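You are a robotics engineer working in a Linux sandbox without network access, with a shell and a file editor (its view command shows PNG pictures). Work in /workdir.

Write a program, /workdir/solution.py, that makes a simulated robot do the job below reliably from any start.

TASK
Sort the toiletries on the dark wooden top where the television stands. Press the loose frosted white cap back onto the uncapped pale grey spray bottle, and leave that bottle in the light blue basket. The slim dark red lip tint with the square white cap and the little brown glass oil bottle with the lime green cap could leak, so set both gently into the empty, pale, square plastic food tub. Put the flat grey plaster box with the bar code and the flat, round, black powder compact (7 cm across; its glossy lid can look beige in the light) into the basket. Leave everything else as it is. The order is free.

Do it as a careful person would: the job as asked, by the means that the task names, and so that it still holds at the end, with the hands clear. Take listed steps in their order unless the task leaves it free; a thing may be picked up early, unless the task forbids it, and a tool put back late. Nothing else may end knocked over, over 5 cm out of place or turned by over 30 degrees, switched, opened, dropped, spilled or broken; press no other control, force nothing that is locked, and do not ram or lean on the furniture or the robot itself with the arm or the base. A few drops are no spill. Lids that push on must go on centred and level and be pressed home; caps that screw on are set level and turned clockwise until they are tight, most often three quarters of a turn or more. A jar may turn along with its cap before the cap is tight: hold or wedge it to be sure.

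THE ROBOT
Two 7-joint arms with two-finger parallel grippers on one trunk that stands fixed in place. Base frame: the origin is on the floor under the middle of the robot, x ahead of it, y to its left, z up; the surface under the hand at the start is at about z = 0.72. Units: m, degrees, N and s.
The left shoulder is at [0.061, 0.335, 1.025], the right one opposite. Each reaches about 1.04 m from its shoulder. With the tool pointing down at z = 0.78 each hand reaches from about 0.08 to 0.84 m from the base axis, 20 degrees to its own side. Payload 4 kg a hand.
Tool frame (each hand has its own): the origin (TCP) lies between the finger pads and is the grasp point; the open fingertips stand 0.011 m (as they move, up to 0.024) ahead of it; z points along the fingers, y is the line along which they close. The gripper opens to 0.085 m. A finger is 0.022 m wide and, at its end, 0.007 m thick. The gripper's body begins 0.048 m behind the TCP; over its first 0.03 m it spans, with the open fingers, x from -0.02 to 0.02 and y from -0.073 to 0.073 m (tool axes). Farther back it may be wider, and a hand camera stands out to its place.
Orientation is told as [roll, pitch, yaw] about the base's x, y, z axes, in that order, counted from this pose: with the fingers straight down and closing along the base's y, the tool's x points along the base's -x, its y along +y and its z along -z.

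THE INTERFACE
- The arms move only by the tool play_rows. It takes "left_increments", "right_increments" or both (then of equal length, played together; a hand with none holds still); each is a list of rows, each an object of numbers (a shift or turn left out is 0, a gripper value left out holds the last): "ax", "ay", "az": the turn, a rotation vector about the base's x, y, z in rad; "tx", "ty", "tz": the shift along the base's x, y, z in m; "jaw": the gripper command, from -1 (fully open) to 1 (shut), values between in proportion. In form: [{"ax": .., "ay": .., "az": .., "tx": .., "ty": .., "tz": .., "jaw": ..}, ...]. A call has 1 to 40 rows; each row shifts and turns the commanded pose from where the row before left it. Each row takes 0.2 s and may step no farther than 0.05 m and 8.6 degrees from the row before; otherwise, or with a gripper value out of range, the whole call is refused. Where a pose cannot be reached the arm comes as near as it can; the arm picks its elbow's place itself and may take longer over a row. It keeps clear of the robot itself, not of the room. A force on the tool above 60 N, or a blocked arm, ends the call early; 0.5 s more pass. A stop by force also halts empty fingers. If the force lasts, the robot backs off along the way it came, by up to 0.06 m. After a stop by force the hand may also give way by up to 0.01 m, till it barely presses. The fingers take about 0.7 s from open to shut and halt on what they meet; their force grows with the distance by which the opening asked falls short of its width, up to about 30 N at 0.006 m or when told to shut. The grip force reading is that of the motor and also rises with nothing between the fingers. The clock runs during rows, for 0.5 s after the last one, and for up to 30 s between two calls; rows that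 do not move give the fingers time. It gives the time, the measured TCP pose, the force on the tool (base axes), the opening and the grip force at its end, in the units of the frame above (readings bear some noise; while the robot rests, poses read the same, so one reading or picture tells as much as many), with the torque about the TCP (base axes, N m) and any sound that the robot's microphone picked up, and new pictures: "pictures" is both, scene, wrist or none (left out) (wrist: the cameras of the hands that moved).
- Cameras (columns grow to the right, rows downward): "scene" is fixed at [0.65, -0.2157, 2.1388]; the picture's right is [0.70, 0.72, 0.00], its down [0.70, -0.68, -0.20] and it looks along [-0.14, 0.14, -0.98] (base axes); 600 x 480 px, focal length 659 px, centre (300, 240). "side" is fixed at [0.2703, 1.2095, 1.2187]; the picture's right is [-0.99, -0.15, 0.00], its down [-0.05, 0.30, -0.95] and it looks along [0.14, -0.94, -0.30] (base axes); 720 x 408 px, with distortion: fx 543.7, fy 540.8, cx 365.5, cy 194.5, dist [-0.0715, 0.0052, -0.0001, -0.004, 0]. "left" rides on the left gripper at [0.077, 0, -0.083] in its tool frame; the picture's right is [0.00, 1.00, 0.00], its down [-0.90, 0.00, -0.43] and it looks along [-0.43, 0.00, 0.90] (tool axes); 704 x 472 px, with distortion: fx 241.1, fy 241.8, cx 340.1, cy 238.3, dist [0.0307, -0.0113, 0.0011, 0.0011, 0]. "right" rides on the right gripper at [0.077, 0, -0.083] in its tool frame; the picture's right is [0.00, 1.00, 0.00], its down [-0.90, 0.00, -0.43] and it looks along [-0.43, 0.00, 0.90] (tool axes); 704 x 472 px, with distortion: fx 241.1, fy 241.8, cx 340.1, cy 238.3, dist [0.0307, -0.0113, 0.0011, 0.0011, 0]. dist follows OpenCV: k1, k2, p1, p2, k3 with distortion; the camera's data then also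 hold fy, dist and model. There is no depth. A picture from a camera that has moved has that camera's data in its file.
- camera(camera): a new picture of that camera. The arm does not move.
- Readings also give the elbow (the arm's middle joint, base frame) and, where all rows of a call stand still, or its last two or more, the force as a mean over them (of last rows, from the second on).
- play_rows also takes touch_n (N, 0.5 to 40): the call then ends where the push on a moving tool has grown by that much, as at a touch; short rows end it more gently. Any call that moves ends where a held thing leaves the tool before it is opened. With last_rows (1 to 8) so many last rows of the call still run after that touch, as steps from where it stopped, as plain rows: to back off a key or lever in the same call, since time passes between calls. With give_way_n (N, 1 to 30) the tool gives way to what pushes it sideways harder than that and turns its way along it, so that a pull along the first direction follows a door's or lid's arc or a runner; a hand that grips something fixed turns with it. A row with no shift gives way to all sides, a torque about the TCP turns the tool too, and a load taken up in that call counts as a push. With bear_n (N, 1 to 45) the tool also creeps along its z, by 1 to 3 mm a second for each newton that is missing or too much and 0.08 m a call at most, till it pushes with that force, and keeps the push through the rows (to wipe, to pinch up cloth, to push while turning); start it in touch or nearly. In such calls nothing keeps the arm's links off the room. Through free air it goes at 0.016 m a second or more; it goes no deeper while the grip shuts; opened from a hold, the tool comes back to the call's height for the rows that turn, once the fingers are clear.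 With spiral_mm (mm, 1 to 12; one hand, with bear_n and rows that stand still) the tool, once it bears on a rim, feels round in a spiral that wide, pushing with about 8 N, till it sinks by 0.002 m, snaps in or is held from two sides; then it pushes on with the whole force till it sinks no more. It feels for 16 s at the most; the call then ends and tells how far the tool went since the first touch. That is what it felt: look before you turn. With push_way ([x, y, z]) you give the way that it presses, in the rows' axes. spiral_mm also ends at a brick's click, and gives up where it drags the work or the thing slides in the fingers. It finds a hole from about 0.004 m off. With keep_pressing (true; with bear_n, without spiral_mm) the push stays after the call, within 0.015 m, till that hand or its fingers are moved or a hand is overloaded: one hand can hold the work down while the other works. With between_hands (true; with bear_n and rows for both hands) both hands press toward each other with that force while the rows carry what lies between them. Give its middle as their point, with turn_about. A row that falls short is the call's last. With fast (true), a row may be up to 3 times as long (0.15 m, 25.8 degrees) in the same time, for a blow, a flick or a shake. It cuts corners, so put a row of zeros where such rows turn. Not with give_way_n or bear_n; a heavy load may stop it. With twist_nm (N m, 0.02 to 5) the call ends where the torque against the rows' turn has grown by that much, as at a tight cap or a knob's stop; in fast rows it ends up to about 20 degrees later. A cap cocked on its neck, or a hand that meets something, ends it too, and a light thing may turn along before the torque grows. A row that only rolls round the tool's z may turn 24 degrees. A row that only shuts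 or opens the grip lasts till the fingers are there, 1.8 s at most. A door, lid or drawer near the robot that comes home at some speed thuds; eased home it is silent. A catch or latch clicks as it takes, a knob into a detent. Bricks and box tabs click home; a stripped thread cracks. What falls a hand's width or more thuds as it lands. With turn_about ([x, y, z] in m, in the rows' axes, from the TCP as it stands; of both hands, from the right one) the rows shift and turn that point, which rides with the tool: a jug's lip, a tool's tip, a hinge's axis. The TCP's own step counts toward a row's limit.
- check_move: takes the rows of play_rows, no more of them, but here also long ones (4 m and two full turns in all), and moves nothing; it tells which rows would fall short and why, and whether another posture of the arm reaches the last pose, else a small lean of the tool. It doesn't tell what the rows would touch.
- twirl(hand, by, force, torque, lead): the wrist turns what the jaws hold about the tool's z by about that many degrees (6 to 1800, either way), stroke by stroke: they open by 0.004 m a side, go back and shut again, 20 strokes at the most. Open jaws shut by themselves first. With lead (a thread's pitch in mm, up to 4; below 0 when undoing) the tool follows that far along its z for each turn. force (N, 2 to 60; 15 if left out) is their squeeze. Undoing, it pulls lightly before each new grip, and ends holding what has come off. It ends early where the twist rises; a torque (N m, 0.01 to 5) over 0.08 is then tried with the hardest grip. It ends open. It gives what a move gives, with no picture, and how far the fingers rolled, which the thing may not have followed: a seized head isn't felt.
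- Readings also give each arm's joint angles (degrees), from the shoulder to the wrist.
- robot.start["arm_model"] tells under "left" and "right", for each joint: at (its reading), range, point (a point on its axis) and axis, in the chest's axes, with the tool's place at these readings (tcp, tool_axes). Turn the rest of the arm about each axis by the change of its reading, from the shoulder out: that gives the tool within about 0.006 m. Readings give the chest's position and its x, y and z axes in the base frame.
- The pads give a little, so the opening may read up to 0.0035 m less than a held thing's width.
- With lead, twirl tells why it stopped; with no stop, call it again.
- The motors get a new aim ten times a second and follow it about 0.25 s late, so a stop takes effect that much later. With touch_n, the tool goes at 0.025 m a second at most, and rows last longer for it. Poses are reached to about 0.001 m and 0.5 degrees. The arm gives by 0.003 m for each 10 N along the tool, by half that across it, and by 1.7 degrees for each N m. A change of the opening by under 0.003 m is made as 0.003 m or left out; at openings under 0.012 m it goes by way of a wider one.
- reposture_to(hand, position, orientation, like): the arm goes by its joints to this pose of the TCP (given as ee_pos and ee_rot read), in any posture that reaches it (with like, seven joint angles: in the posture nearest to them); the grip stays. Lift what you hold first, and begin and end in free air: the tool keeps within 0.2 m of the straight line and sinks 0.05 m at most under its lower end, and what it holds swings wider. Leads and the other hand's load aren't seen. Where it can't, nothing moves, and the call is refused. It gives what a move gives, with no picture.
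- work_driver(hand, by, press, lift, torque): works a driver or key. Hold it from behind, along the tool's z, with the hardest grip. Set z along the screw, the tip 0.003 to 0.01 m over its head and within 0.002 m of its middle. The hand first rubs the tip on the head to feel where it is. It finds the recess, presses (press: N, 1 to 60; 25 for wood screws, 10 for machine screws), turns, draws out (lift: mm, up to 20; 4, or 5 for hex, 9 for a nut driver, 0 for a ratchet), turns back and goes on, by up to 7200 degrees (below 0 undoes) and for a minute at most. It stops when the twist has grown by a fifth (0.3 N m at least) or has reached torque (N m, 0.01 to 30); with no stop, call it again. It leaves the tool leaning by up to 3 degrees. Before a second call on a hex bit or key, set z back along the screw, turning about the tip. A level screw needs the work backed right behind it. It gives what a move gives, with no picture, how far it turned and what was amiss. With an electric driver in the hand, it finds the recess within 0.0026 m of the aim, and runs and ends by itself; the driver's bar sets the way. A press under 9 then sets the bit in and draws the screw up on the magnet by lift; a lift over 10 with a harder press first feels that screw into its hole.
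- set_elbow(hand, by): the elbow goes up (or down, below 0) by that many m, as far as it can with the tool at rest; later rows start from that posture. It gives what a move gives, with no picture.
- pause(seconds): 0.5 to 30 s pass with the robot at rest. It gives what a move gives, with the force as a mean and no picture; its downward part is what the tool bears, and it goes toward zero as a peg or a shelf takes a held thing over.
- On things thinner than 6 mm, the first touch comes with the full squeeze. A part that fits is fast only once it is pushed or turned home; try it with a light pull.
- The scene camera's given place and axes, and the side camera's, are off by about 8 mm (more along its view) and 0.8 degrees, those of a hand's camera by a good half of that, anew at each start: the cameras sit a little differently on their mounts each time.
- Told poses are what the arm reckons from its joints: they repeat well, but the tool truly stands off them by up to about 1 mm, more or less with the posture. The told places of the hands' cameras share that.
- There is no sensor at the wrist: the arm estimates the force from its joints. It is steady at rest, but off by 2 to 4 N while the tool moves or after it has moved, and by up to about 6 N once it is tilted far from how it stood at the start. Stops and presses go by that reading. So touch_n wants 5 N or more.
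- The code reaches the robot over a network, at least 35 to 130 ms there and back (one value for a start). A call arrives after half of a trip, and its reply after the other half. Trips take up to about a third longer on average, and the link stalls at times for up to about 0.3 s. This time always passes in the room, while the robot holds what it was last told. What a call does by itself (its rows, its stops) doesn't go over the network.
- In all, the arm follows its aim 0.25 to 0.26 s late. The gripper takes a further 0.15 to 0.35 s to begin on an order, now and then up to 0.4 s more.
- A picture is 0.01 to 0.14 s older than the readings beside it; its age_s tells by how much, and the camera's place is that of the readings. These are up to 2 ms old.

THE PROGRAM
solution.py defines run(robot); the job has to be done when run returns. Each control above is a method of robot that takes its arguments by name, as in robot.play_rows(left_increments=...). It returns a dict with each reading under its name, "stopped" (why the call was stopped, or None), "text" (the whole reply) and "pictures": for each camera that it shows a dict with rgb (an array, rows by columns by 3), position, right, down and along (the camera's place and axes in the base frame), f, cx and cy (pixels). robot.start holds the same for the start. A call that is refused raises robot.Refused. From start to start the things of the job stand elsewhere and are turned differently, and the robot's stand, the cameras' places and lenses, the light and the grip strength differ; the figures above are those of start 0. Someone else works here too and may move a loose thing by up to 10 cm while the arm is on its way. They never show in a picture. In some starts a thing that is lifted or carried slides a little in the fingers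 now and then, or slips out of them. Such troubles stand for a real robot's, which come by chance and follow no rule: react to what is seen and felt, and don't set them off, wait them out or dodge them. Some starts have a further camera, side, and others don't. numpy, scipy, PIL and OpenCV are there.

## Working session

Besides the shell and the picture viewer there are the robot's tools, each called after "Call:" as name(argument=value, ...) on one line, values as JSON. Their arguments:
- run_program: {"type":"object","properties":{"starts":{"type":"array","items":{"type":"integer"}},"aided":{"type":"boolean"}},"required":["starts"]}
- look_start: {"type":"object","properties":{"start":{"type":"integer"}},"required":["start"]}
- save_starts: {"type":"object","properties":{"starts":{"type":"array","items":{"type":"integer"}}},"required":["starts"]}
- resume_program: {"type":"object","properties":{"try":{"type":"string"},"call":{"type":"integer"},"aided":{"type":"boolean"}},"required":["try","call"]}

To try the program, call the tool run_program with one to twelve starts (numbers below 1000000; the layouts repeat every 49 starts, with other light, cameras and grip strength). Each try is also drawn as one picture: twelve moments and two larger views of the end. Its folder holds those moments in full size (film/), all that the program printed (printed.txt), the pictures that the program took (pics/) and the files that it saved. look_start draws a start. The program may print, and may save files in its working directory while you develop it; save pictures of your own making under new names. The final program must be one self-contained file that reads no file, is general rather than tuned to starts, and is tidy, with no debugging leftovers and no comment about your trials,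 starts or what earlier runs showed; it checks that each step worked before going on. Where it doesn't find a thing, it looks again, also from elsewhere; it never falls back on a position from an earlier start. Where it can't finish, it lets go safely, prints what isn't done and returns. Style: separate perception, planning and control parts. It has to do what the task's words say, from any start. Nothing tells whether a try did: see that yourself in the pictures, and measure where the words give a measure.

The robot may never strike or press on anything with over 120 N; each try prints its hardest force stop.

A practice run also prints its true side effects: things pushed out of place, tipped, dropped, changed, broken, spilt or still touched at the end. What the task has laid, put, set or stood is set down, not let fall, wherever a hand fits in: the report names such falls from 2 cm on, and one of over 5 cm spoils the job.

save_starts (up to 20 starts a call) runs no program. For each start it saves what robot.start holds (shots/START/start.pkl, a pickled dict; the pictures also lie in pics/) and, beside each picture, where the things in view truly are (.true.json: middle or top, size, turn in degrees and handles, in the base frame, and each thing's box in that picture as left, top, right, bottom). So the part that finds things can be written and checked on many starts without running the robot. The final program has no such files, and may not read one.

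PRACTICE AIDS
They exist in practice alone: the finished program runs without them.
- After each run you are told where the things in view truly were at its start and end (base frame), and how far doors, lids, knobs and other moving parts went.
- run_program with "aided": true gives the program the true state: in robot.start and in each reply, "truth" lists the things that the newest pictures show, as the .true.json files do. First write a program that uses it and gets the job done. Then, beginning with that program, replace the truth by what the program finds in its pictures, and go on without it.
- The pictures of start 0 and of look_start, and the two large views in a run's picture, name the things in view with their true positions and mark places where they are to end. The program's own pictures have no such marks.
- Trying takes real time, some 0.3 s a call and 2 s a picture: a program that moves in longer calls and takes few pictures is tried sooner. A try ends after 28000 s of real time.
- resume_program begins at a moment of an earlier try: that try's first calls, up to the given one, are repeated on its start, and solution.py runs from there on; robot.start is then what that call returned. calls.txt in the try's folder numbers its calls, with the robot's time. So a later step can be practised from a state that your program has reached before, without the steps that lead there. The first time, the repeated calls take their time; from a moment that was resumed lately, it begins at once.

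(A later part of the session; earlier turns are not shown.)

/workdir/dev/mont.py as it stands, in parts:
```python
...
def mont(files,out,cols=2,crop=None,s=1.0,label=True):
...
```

View /workdir/pics/m1.png

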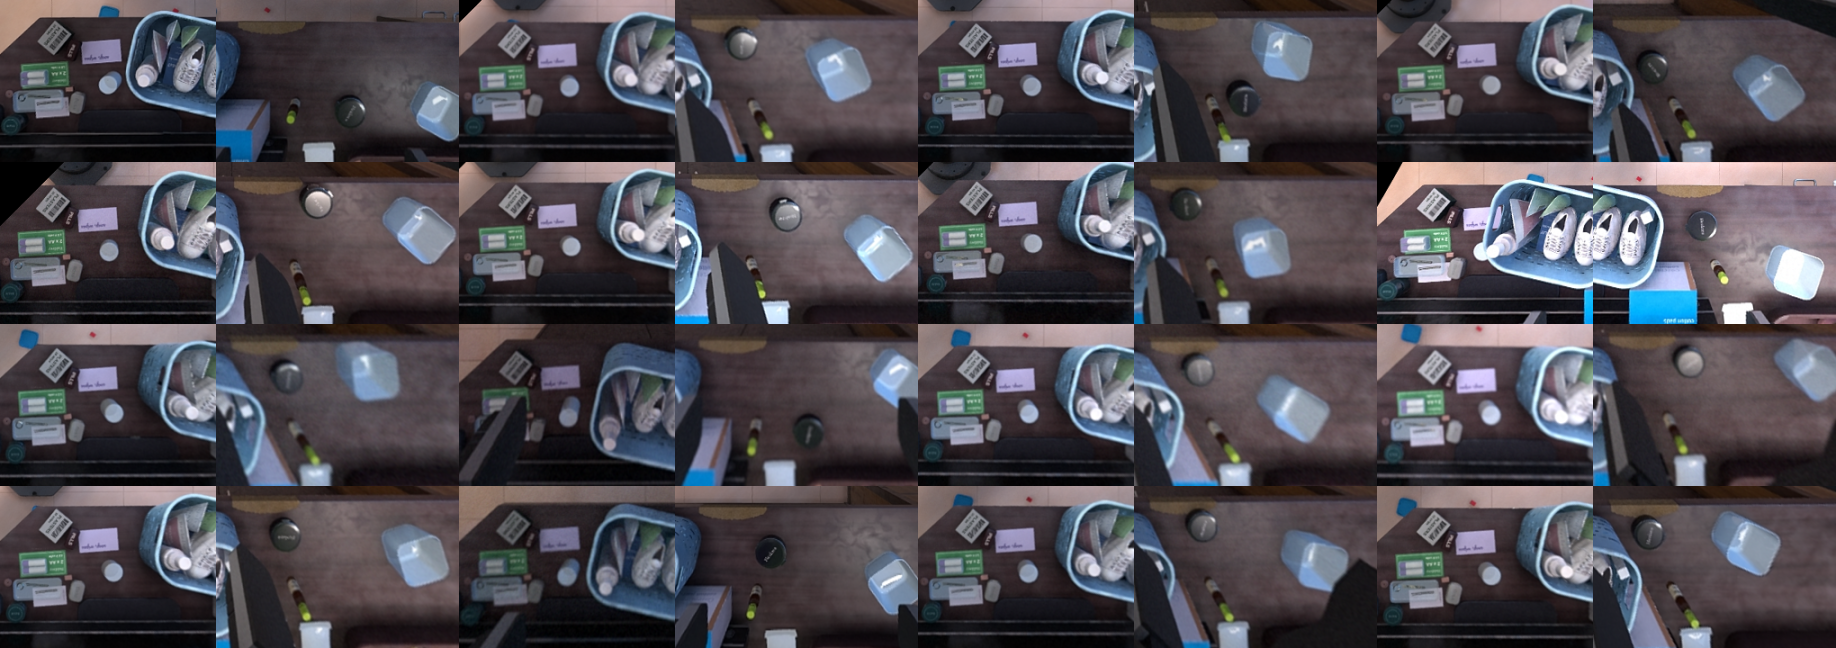

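```bash
cd /workdir; ls; ls dev runs; cat dev/base1.py; cat dev/cam.py; cat dev/mont.py; cat lib_truth.py
```

```text
dev
lib_truth.py
pics
runs
shots
solution.py
start0
dev:
base0.py
base1.py
calib_try.py
cam.py
mont.py
stereo_try.py

runs:
004_start0
005_start0
006_start0
007_start0
008_start0
009_start0
010_start0
011_start0
011_start11
011_start20
import numpy as np, time, pickle
from scipy.spatial.transform import Rotation as Rot
DOWN=np.diag([-1.,1,-1])
def axes_of(rpy): return Rot.from_euler('xyz',rpy,degrees=True).as_matrix()@DOWN
def rpy_of(R): return Rot.from_matrix(R@DOWN).as_euler('xyz',degrees=True)
def tool(heading,lean=0.):
    h,t=np.radians(heading),np.radians(lean)
    x=np.array([np.cos(t)*np.cos(h),np.cos(t)*np.sin(h),np.sin(t)]); z=np.array([np.sin(t)*np.cos(h),np.sin(t)*np.sin(h),-np.cos(t)])
    return np.c_[x,np.cross(z,x),z]
def unit(v): return v/np.linalg.norm(v,axis=-1,keepdims=True)
def sang(a,b,ax): return np.degrees(np.arctan2(np.sum(np.cross(a,b)*ax,-1),np.sum(a*b,-1)))
def jaw(w): return float(np.clip(1-2*w/0.085,-1,1))
def tr(r,*names):
    for t in r.get('truth',[]):
        if any(t['name']==n for n in names): print('   T',t['name'],t['centre'],t.get('yaw'),t.get('tilt'),t.get('foot_top_z'),t.get('now',''))
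def extra(r):
    x=[l for l in r['text'].split('\n') if not l.startswith(('left_','right_','chest','time','left joints','right joints'))]
    if x: print('   X',x)
class Arm:
    def __init__(s,robot,h,st):
        s.r=robot; s.h=h; s.st=st; s.sync()
        m=robot.start.get('arm_model',{}).get(h)
        s.S=np.array([0.06,0.33 if h=='left' else -0.33,1.0248]); s.sign=1 if h=='left' else -1
    def sync(s): s.cp,s.cR=s.p,s.R
    @property
    def p(s): return np.array(s.st[s.h+'_ee_pos'])
    @property
    def R(s): return axes_of(s.st[s.h+'_ee_rot'])
    @property
    def q(s): return s.st[s.h+'_joint angles']
    def posture(s,p,R):
        z=R[:,2]; d=p-0.3095*z-s.S; r=np.linalg.norm(d); u=d/r
        a=unit(np.cross([0,0,1.],u)); up=np.cross(u,a)
        c=np.clip((0.4208**2+r*r-0.3143**2)/(2*0.4208*r),-1,1)
        e=0.4208*(c*u+np.sqrt(1-c*c)*up); f=unit(d-e); b=unit(np.cross(f,z))
        return r,sang(a,b,f),np.degrees(np.arccos(f@z)),sang(-b,R[:,1],z)
    def rows(s,p,R,step,astep=8):
        za,zb=s.cR[:,2],R[:,2]; ax=np.cross(za,zb); n=np.linalg.norm(ax)
        sw=ax/n*np.arctan2(n,za@zb) if n>1e-9 else np.zeros(3)
        tw=sang(Rot.from_rotvec(sw).apply(s.cR[:,1]),R[:,1],zb)
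        want=s.posture(p,R)[3]-s.sign*s.q[6]
        if abs(tw)>1 : tw+=360*np.round((want-tw)/360)
        d=p-s.cp
        n=int(max(1,np.ceil(np.linalg.norm(d)/step),np.ceil(np.hypot(tw,np.degrees(np.linalg.norm(sw)))/astep)))
        Rs=[Rot.from_rotvec(sw*k/n)*Rot.from_rotvec(za*np.radians(tw)*k/n) for k in range(n+1)]
        return [dict(zip(['tx','ty','tz','ax','ay','az'],map(float,np.r_[d/n,(Rs[k+1]*Rs[k].inv()).as_rotvec()]))) for k in range(n)]
    def play(s,rows,**k):
        r=s.r.play_rows(**{s.h+'_increments':rows},**k); s.st.update(r); extra(r)
        return r
    def show(s,tag): print(s.h[0],tag,'->',s.p,s.st[s.h+'_ee_rot'],np.round(s.q).astype(int),'F',s.st[s.h+'_ft_force'],'o',s.st[s.h+'_opening'],s.st[s.h+'_finger_force'],'t',s.st['time_s'])
    def go(s,p,R=None,step=0.04,w=None,rest=0,**k):
        p=np.array(p,float); R=s.cR if R is None else R
        rows=s.rows(p,R,step)+[{}]*rest
        if w is not None: rows[0]['jaw']=jaw(w)
        while len(rows)>40: s.play(rows[:40]); rows=rows[40:]
        r=s.play(rows,**k)
        s.cp,s.cR=p,R
        s.show('go %s'%np.round(p,4))
        if r['stopped']: s.sync()
        elif np.linalg.norm(s.p-p)>0.005: print('SHORT'); raise SystemExit
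        return r
    def grip(s,w,**k):
        r=s.play([{'jaw':jaw(w)}],**k); s.show('grip %.3f'%w); return r
import json,cv2,numpy as np
def load(png):
    d=json.load(open(png[:-4]+'.json')); d['rgb']=cv2.imread(png)[:,:,::-1].copy(); return d
def project(d,P):
    P=np.asarray(P,float); Q=(P-d['position'])@np.array([d['right'],d['down'],d['along']]).T
    x,y=Q[...,0]/Q[...,2],Q[...,1]/Q[...,2]
    k1,k2,p1,p2,k3=d.get('dist',[0]*5); r=x*x+y*y; s=1+r*(k1+r*(k2+r*k3))
    return np.stack([d['f']*(x*s+2*p1*x*y+p2*(r+2*x*x))+d['cx'],d.get('fy',d['f'])*(y*s+p1*(r+2*y*y)+2*p2*x*y)+d['cy']],-1)
def plane(d,o,u,v,n,res):
    a=(np.arange(n)-n/2)*res
    P=np.array(o)+a[None,:,None]*np.array(u)+a[:,None,None]*np.array(v)
    m=project(d,P).astype(np.float32)
    return cv2.remap(d['rgb'][:,:,::-1].copy(),m[...,0],m[...,1],cv2.INTER_CUBIC)
import sys,cv2,numpy as np
def mont(files,out,cols=2,crop=None,s=1.0,label=True):
    ims=[]
    for f in files:
        im=cv2.imread(f) if isinstance(f,str) else f.copy()
        if crop: im=im[crop[1]:crop[3],crop[0]:crop[2]]
        if s!=1: im=cv2.resize(im,None,fx=s,fy=s,interpolation=cv2.INTER_CUBIC if s>1 else cv2.INTER_AREA)
        im=np.ascontiguousarray(im)
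        if label and isinstance(f,str): cv2.putText(im,f.replace('runs/','').replace('/pics','')[-34:],(2,12),0,0.45,(0,255,255),1)
        ims.append(im)
    H=max(i.shape[0] for i in ims); W=max(i.shape[1] for i in ims)
    ims=[cv2.copyMakeBorder(i,0,H-i.shape[0],0,W-i.shape[1],cv2.BORDER_CONSTANT) for i in ims]
    while len(ims)%cols: ims.append(np.zeros_like(ims[0]))
    cv2.imwrite(out,np.vstack([np.hstack(ims[i:i+cols]) for i in range(0,len(ims),cols)]))
import json,glob,pickle,os
def truth(s):
    T={}
    for f in sorted(glob.glob(f'shots/{s}/pics/*.true.json')):
        for t in json.load(open(f))['things']:
            k=t['name']
            if k=='baby shoe':
                k='shoe%.3f'%t['centre'][1]
            T[k]=t
    return T
def start(s): return pickle.load(open(f'shots/{s}/start.pkl','rb'))
```

```bash
cd /workdir; cat dev/calib_try.py; cat dev/stereo_try.py; cat solution.py | tail -80
```

```text
import sys,glob,time,json,cv2,numpy as np
from scipy.spatial.transform import Rotation as Rot
from scipy.optimize import least_squares
sys.path.insert(0,'.')
from dev.cam import *
d=sys.argv[1]; hand=sys.argv[2]
V=[load(f) for f in sorted(glob.glob(d+f'/pics/*_{hand}.png'))]
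mask=np.full((472,704),255,np.uint8)
cv2.fillPoly(mask,[np.array([(0,330),(150,330),(215,262),(262,262),(262,385),(418,385),(418,262),(465,262),(530,330),(704,330),(704,472),(0,472)])],0)
sift=cv2.SIFT_create(1500,contrastThreshold=0.015)
t=time.time()
for v in V:
    g=cv2.cvtColor(v['rgb'],cv2.COLOR_RGB2GRAY); g=(255*(g/255.)**0.7).astype(np.uint8)
    k,de=sift.detectAndCompute(g,mask)
    K=np.array([[v['f'],0,v['cx']],[0,v['fy'],v['cy']],[0,0,1]])
    uv=np.array([p.pt for p in k])-0.25+float(sys.argv[3]) if len(sys.argv)>3 else np.array([p.pt for p in k])-0.25
    xy=cv2.undistortPoints(uv[:,None],K,np.array(v['dist'],float))[:,0]
    v['ray']=np.c_[xy,np.ones(len(xy))]; v['ray']/=np.linalg.norm(v['ray'],axis=1,keepdims=True)
    v['de']=np.sqrt(de/de.sum(1,keepdims=True)).astype(np.float32); v['R']=np.array([v['right'],v['down'],v['along']]).T; v['C']=np.array(v['position'])
print([len(v['ray']) for v in V],time.time()-t)
M=[]
for i,a in enumerate(V):
    for j,b in enumerate(V[:i]):
        if not 0.03<np.linalg.norm(a['C']-b['C'])<0.22: continue
        s=a['de']@b['de'].T; o=np.argsort(-s,1)[:,:2]; r=np.arange(len(s))
        ok=(np.sqrt((1-s[r,o[:,0]])/(1-s[r,o[:,1]]))<0.75)&(s.argmax(0)[o[:,0]]==r)
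        for k in r[ok]: M.append((i,j,*a['ray'][k],*b['ray'][o[k,0]]))
M=np.array(M); I,J=M[:,0].astype(int),M[:,1].astype(int); Rs=np.array([v['R'] for v in V]); Cs=np.array([v['C'] for v in V])
def res(x,sel):
    Q=Rot.from_rotvec(x[3:6]).as_matrix(); R=Rs@Q; C=Cs+Rs@x[:3]
    a=np.einsum('nij,nj->ni',R[I[sel]],M[sel,2:5]); b=np.einsum('nij,nj->ni',R[J[sel]],M[sel,5:8]); t=C[I[sel]]-C[J[sel]]
    na,nb=np.cross(t,a),np.cross(t,b)
    return 241*np.sum(na*b,1)/np.sqrt((na**2).sum(1)+(nb**2).sum(1))
sel=np.abs(res(np.zeros(6),slice(None)))<10
print(len(M),sel.sum(),np.median(np.abs(res(np.zeros(6),sel))),time.time()-t)
def fit(sel):
    x=np.zeros(6)
    for sc in (2,0.4): x=least_squares(res,x,args=(sel,),loss='cauchy',f_scale=sc,x_scale=1e-3).x
    return x
x=fit(sel); print('mm',np.round(x[:3]*1000,2),'deg',np.round(np.degrees(x[3:]),3),np.median(np.abs(res(x,sel))))
h=len(V)//2
for s2 in (sel&(I<h),sel&(J>=h),sel&(I%2==0)&(J%2==0),sel&(I%2==1)&(J%2==1)):
    x=fit(s2); print(s2.sum(),'mm',np.round(x[:3]*1000,2),'deg',np.round(np.degrees(x[3:]),3),np.median(np.abs(res(x,s2))))
import glob,sys,time
sys.path.insert(0,'.')
from dev.cam import *; from dev.mont import *
from scipy.spatial.transform import Rotation as Rot
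from scipy import ndimage as ndi
V=[]
for d,h,x in (('011_start20','left',[-2.34,0.7,4.39,-0.072,-0.401,-0.145]),('011_start20','right',[-2.56,5.14,-5.13,-0.013,-0.302,0.464])):
    for f in sorted(glob.glob(f'runs/{d}/pics/*_{h}.png')):
        v=load(f); R=np.array([v['right'],v['down'],v['along']]).T
        v['position']=v['position']+R@np.array(x[:3])/1000; R=R@Rot.from_rotvec(np.radians(x[3:])).as_matrix()
        v['right'],v['down'],v['along']=R.T; v['R']=R; v['h']=h; V.append(v)
mask=np.full((472,704),255,np.uint8)
cv2.fillPoly(mask,[np.array([(0,330),(150,330),(215,262),(275,262),(275,385),(410,385),(410,262),(465,262),(530,330),(704,330),(704,472),(0,472)])],0)
F,N=241.,520
def rect(v,Q,cx):
    K=np.array([[v['f'],0,v['cx']],[0,v['fy'],v['cy']],[0,0,1]])
    m=cv2.initUndistortRectifyMap(K,np.array(v['dist'],float),Q.T@v['R'],np.array([[F,0,cx],[0,F,N/2],[0,0,1]]),(N+160,N),cv2.CV_32FC1)
    im=(255*(cv2.GaussianBlur(v['rgb'],(0,0),0.6)/255.)**0.6).astype(np.uint8)
    return cv2.remap(im,*m,cv2.INTER_LINEAR),cv2.remap(mask,*m,cv2.INTER_NEAREST)>0
def pair(a,b):
    t=b['position']-a['position']; B=np.linalg.norm(t); x=t/B; z=np.array([0,0,-1.]); z=z-x*(x@z); z/=np.linalg.norm(z); Q=np.c_[x,np.cross(z,x),z]
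    h=(a['position'][2]+b['position'][2])/2
    lo=int(F*B/(h-0.62)*0.85); hi=F*B/(h-0.88); n=int(np.clip((hi-lo)//16+1,3,10))*16
    (A,ma),(Bm,mb)=rect(a,Q,N/2+160-lo/2),rect(b,Q,N/2+160+lo/2)
    d=cv2.StereoSGBM_create(0,n,5,P1=8*3*25,P2=32*3*25,disp12MaxDiff=1,uniquenessRatio=12,speckleWindowSize=40,speckleRange=1,preFilterCap=31,mode=cv2.STEREO_SGBM_MODE_HH).compute(A,Bm)/16.
    g=cv2.cvtColor(A,cv2.COLOR_RGB2GRAY).astype(np.float32); tex=cv2.blur(np.abs(cv2.Sobel(g,cv2.CV_32F,1,0))/8,(3,3))
    r,c=np.nonzero((d>0)&ma&(tex>1.5)); dd=d[r,c]; c2=np.clip(np.round(c-dd).astype(int),0,None)
    ok=mb[r,c2]&(np.abs(cv2.blur(A,(3,3))[r,c].astype(int)-cv2.blur(Bm,(3,3))[r,c2]).max(1)<45); r,c,dd=r[ok],c[ok],dd[ok]
    Z=F*B/(dd+lo)
    return a['position']+(np.c_[(c-(N/2+160-lo/2))/F,(r-N/2)/F,np.ones(len(r))]*Z[:,None])@Q.T
t=time.time(); clouds=[]
for i,a in enumerate(V):
    for j,b in enumerate(V[:i]):
        d=a['position']-b['position']
        if 0.03<np.linalg.norm(d)<0.125 and abs(d[2])<0.55*np.linalg.norm(d): clouds.append(pair(a,b))
print(len(clouds),time.time()-t)
ang=np.radians(45); Rw=np.array([[np.cos(ang),-np.sin(ang),0],[np.sin(ang),np.cos(ang),0],[0,0,1]])
res=0.003; o=np.array([0.3,-0.6,0.70]); sh=(170,400,80); votes=np.zeros(sh,np.uint8); own=np.zeros(sh,bool)
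for P in clouds:
    P=(P-[0.667,0.016,0])@Rw.T+[0.46,-0.117,0]
    k=((P-o)/res).astype(int); k=k[((k>=0)&(k<sh)).all(1)]
    g=np.zeros(sh,np.uint8); g[tuple(k.T)]=1; own|=g>0; votes+=ndi.maximum_filter(g,(2,2,3))
ims=[]
for need in(2,4):
    occ=own&(votes>=need); H=np.where(occ.any(2),o[2]+res*(sh[2]-0.5-occ[:,:,::-1].argmax(2)),0)
    im=cv2.applyColorMap(np.clip((H-0.71)/0.16*255,0,255).astype(np.uint8),cv2.COLORMAP_TURBO); im[H==0]=0; ims.append(cv2.resize(im,None,fx=3.5,fy=3.5,interpolation=cv2.INTER_NEAREST)[:500])
mont(ims,'pics/m1.png',1)
class Arm:
    def __init__(s,robot,h,st):
        s.r=robot; s.h=h; s.st=st; s.sync()
        m=robot.start.get('arm_model',{}).get(h)
        s.S=np.array([0.06,0.33 if h=='left' else -0.33,1.0248]); s.sign=1 if h=='left' else -1
    def sync(s): s.cp,s.cR=s.p,s.R
    @property
    def p(s): return np.array(s.st[s.h+'_ee_pos'])
    @property
    def R(s): return axes_of(s.st[s.h+'_ee_rot'])
    @property
    def q(s): return s.st[s.h+'_joint angles']
    def posture(s,p,R):
        z=R[:,2]; d=p-0.3095*z-s.S; r=np.linalg.norm(d); u=d/r
        a=unit(np.cross([0,0,1.],u)); up=np.cross(u,a)
        c=np.clip((0.4208**2+r*r-0.3143**2)/(2*0.4208*r),-1,1)
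        e=0.4208*(c*u+np.sqrt(1-c*c)*up); f=unit(d-e); b=unit(np.cross(f,z))
        return r,sang(a,b,f),np.degrees(np.arccos(f@z)),sang(-b,R[:,1],z)
    def rows(s,p,R,step,astep=8):
        za,zb=s.cR[:,2],R[:,2]; ax=np.cross(za,zb); n=np.linalg.norm(ax)
        sw=ax/n*np.arctan2(n,za@zb) if n>1e-9 else np.zeros(3)
        tw=sang(Rot.from_rotvec(sw).apply(s.cR[:,1]),R[:,1],zb)
        want=s.posture(p,R)[3]-s.sign*s.q[6]
        if abs(tw)>1 : tw+=360*np.round((want-tw)/360)
        d=p-s.cp
        n=int(max(1,np.ceil(np.linalg.norm(d)/step),np.ceil(np.hypot(tw,np.degrees(np.linalg.norm(sw)))/astep)))
        Rs=[Rot.from_rotvec(sw*k/n)*Rot.from_rotvec(za*np.radians(tw)*k/n) for k in range(n+1)]
        return [dict(zip(['tx','ty','tz','ax','ay','az'],map(float,np.r_[d/n,(Rs[k+1]*Rs[k].inv()).as_rotvec()]))) for k in range(n)]
    def play(s,rows,**k):
        r=s.r.play_rows(**{s.h+'_increments':rows},**k); s.st.update(r); extra(r)
        return r
    def show(s,tag): print(s.h[0],tag,'->',s.p,s.st[s.h+'_ee_rot'],np.round(s.q).astype(int),'F',s.st[s.h+'_ft_force'],'o',s.st[s.h+'_opening'],s.st[s.h+'_finger_force'],'t',s.st['time_s'])
    def go(s,p,R=None,step=0.04,w=None,rest=0,**k):
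        p=np.array(p,float); R=s.cR if R is None else R
        rows=s.rows(p,R,step)+[{}]*rest
        if w is not None: rows[0]['jaw']=jaw(w)
        while len(rows)>40: s.play(rows[:40]); rows=rows[40:]
        r=s.play(rows,**k)
        s.cp,s.cR=p,R
        s.show('go %s'%np.round(p,4))
        if r['stopped']: s.sync()
        elif np.linalg.norm(s.p-p)>0.005: print('SHORT'); raise SystemExit
        return r
    def grip(s,w,**k):
        r=s.play([{'jaw':jaw(w)}],**k); s.show('grip %.3f'%w); return r
def T(r,n):
    for t in r['truth']:
        if t['name']==n: return t
def run(robot):
    st=dict(robot.start); arms={h:Arm(robot,h,st) for h in('left','right')}
    for A in arms.values(): A.show=lambda t:None
    b=T(st,'plastic basket'); a=np.radians(b['yaw']+103); n=np.array([np.cos(a),np.sin(a),0]); e=np.array([-n[1],n[0],0])
    W=lambda x,y,z:np.r_[b['centre'][:2],z]+n*(x-0.46)+e*(y+0.117)
    def view(A,c,dh,lean):
        az=np.degrees(np.arctan2(*(c-A.S)[1::-1]))
        for k in range(12):
            R=tool(az+dh*(1-k/12),lean+3*k); p=c-R@[0.077,0,-0.083]
            r,j5,j6,j7=A.posture(p,R)
            if r<0.715 and j6>12: return p,R
    jobs={'left':[],'right':[]}
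    for i,y in enumerate(np.arange(-0.5,0.5,0.08)):
        c=W(0.40+0.08*(i%2),y,1.03)
        h=min(arms,key=lambda h:abs(np.linalg.norm((c-arms[h].S)[:2])-0.45))
        jobs[h].append(view(arms[h],c,[-35,0,35][i%3],[15,33][i//2%2]))
    for k,(x,y,z) in enumerate([(0.52,-0.29,0.94),(0.43,-0.41,0.93),(0.47,-0.2,1.0),(0.49,-0.1,0.99),(0.44,-0.03,0.98),(0.53,0.13,0.96)]+[(*(np.array([n,e])@(np.array(T(st,m)['centre'])-W(0,0,0))),0.95) for m in('food box','powder compact') if T(st,m)]):
        for dx,dy,dh in((-0.03,-0.02,20),(0,0.025,-20)):
            c=W(x+dx,y+dy,z+0.02*(k in(2,3,4)))
            h=min(arms,key=lambda h:abs(np.linalg.norm((c-arms[h].S)[:2])-0.45))
            jobs[h].append(view(arms[h],c,dh,22))
    for h in('right','left'):
        A=arms[h]; J=[j for j in jobs[h] if j]; print(h,len(jobs[h]),len(J))
        sg=1 if h=='left' else -1
        home=A.p.copy(); home[2]=1.08
        A.go(home,tool(np.degrees(np.arctan2(*(home-A.S)[1::-1])),10)); A.sync()
        for p,R in J:
            if np.linalg.norm(p-A.cp)>0.12 and min(p[2],A.cp[2])<0.9: A.go([*A.cp[:2],0.92]); A.go([*p[:2],0.92],R)
            r=A.go(p,R,rest=1,pictures='wrist')
            print(np.round(A.q).astype(int).tolist(),np.round(A.posture(p,R)[1:]).astype(int).tolist(),np.round((A.p-p)*1000,1).tolist(),r['stopped'] or '')
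        A.go([*A.cp[:2],0.95]); A.go([0.33,sg*0.33-(0.0 if abs(a)<0.1 else 0.08*sg),1.1],tool(0,0))
    robot.camera(camera='scene')
```

View /workdir/start0/pics/000_scene.png

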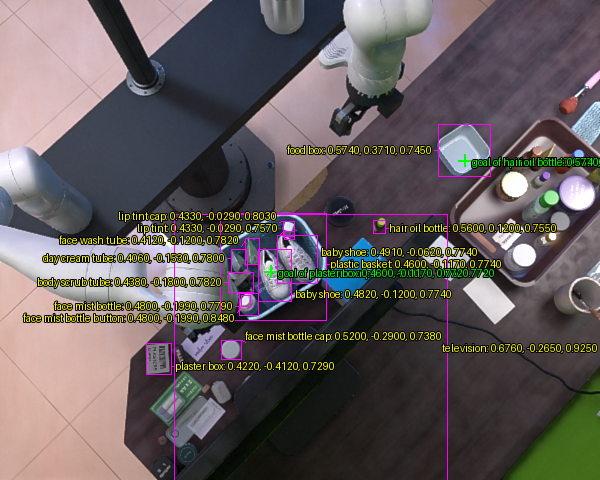

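```bash
cd /workdir; python -c "
from dev.mont import *
import glob
f=sorted(glob.glob('runs/011_start20/pics/*_left.png')+glob.glob('runs/011_start20/pics/*_right.png'))
print(len(f))
mont(f[1::3][:9],'pics/m1.png',3,s=0.85)
mont(['shots/%d/pics/000_scene.png'%s for s in (2,11,20,35,41,14)],'pics/m2.png',3)
"; ls shots/2/pics; ls runs/011_start20/pics | head -80 | tr '\n' ' '
```

```text
29
000_left.json
000_left.png
000_left.true.json
000_right.json
000_right.png
000_right.true.json
000_scene.json
000_scene.png
000_scene.true.json
000_side.json
000_side.png
000_side.true.json
000_left.json 000_left.png 000_right.json 000_right.png 000_scene.json 000_scene.png 000_side.json 000_side.png 002_right.json 002_right.png 004_right.json 004_right.png 005_right.json 005_right.png 006_right.json 006_right.png 008_right.json 008_right.png 009_right.json 009_right.png 013_right.json 013_right.png 014_right.json 014_right.png 018_right.json 018_right.png 019_right.json 019_right.png 025_left.json 025_left.png 026_left.json 026_left.png 027_left.json 027_left.png 029_left.json 029_left.png 030_left.json 030_left.png 031_left.json 031_left.png 033_left.json 033_left.png 034_left.json 034_left.png 035_left.json 035_left.png 037_left.json 037_left.png 038_left.json 038_left.png 042_left.json 042_left.png 043_left.json 043_left.png 044_left.json 044_left.png 045_left.json 045_left.png 049_left.json 049_left.png 051_left.json 051_left.png 055_scene.json 055_scene.png 
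```

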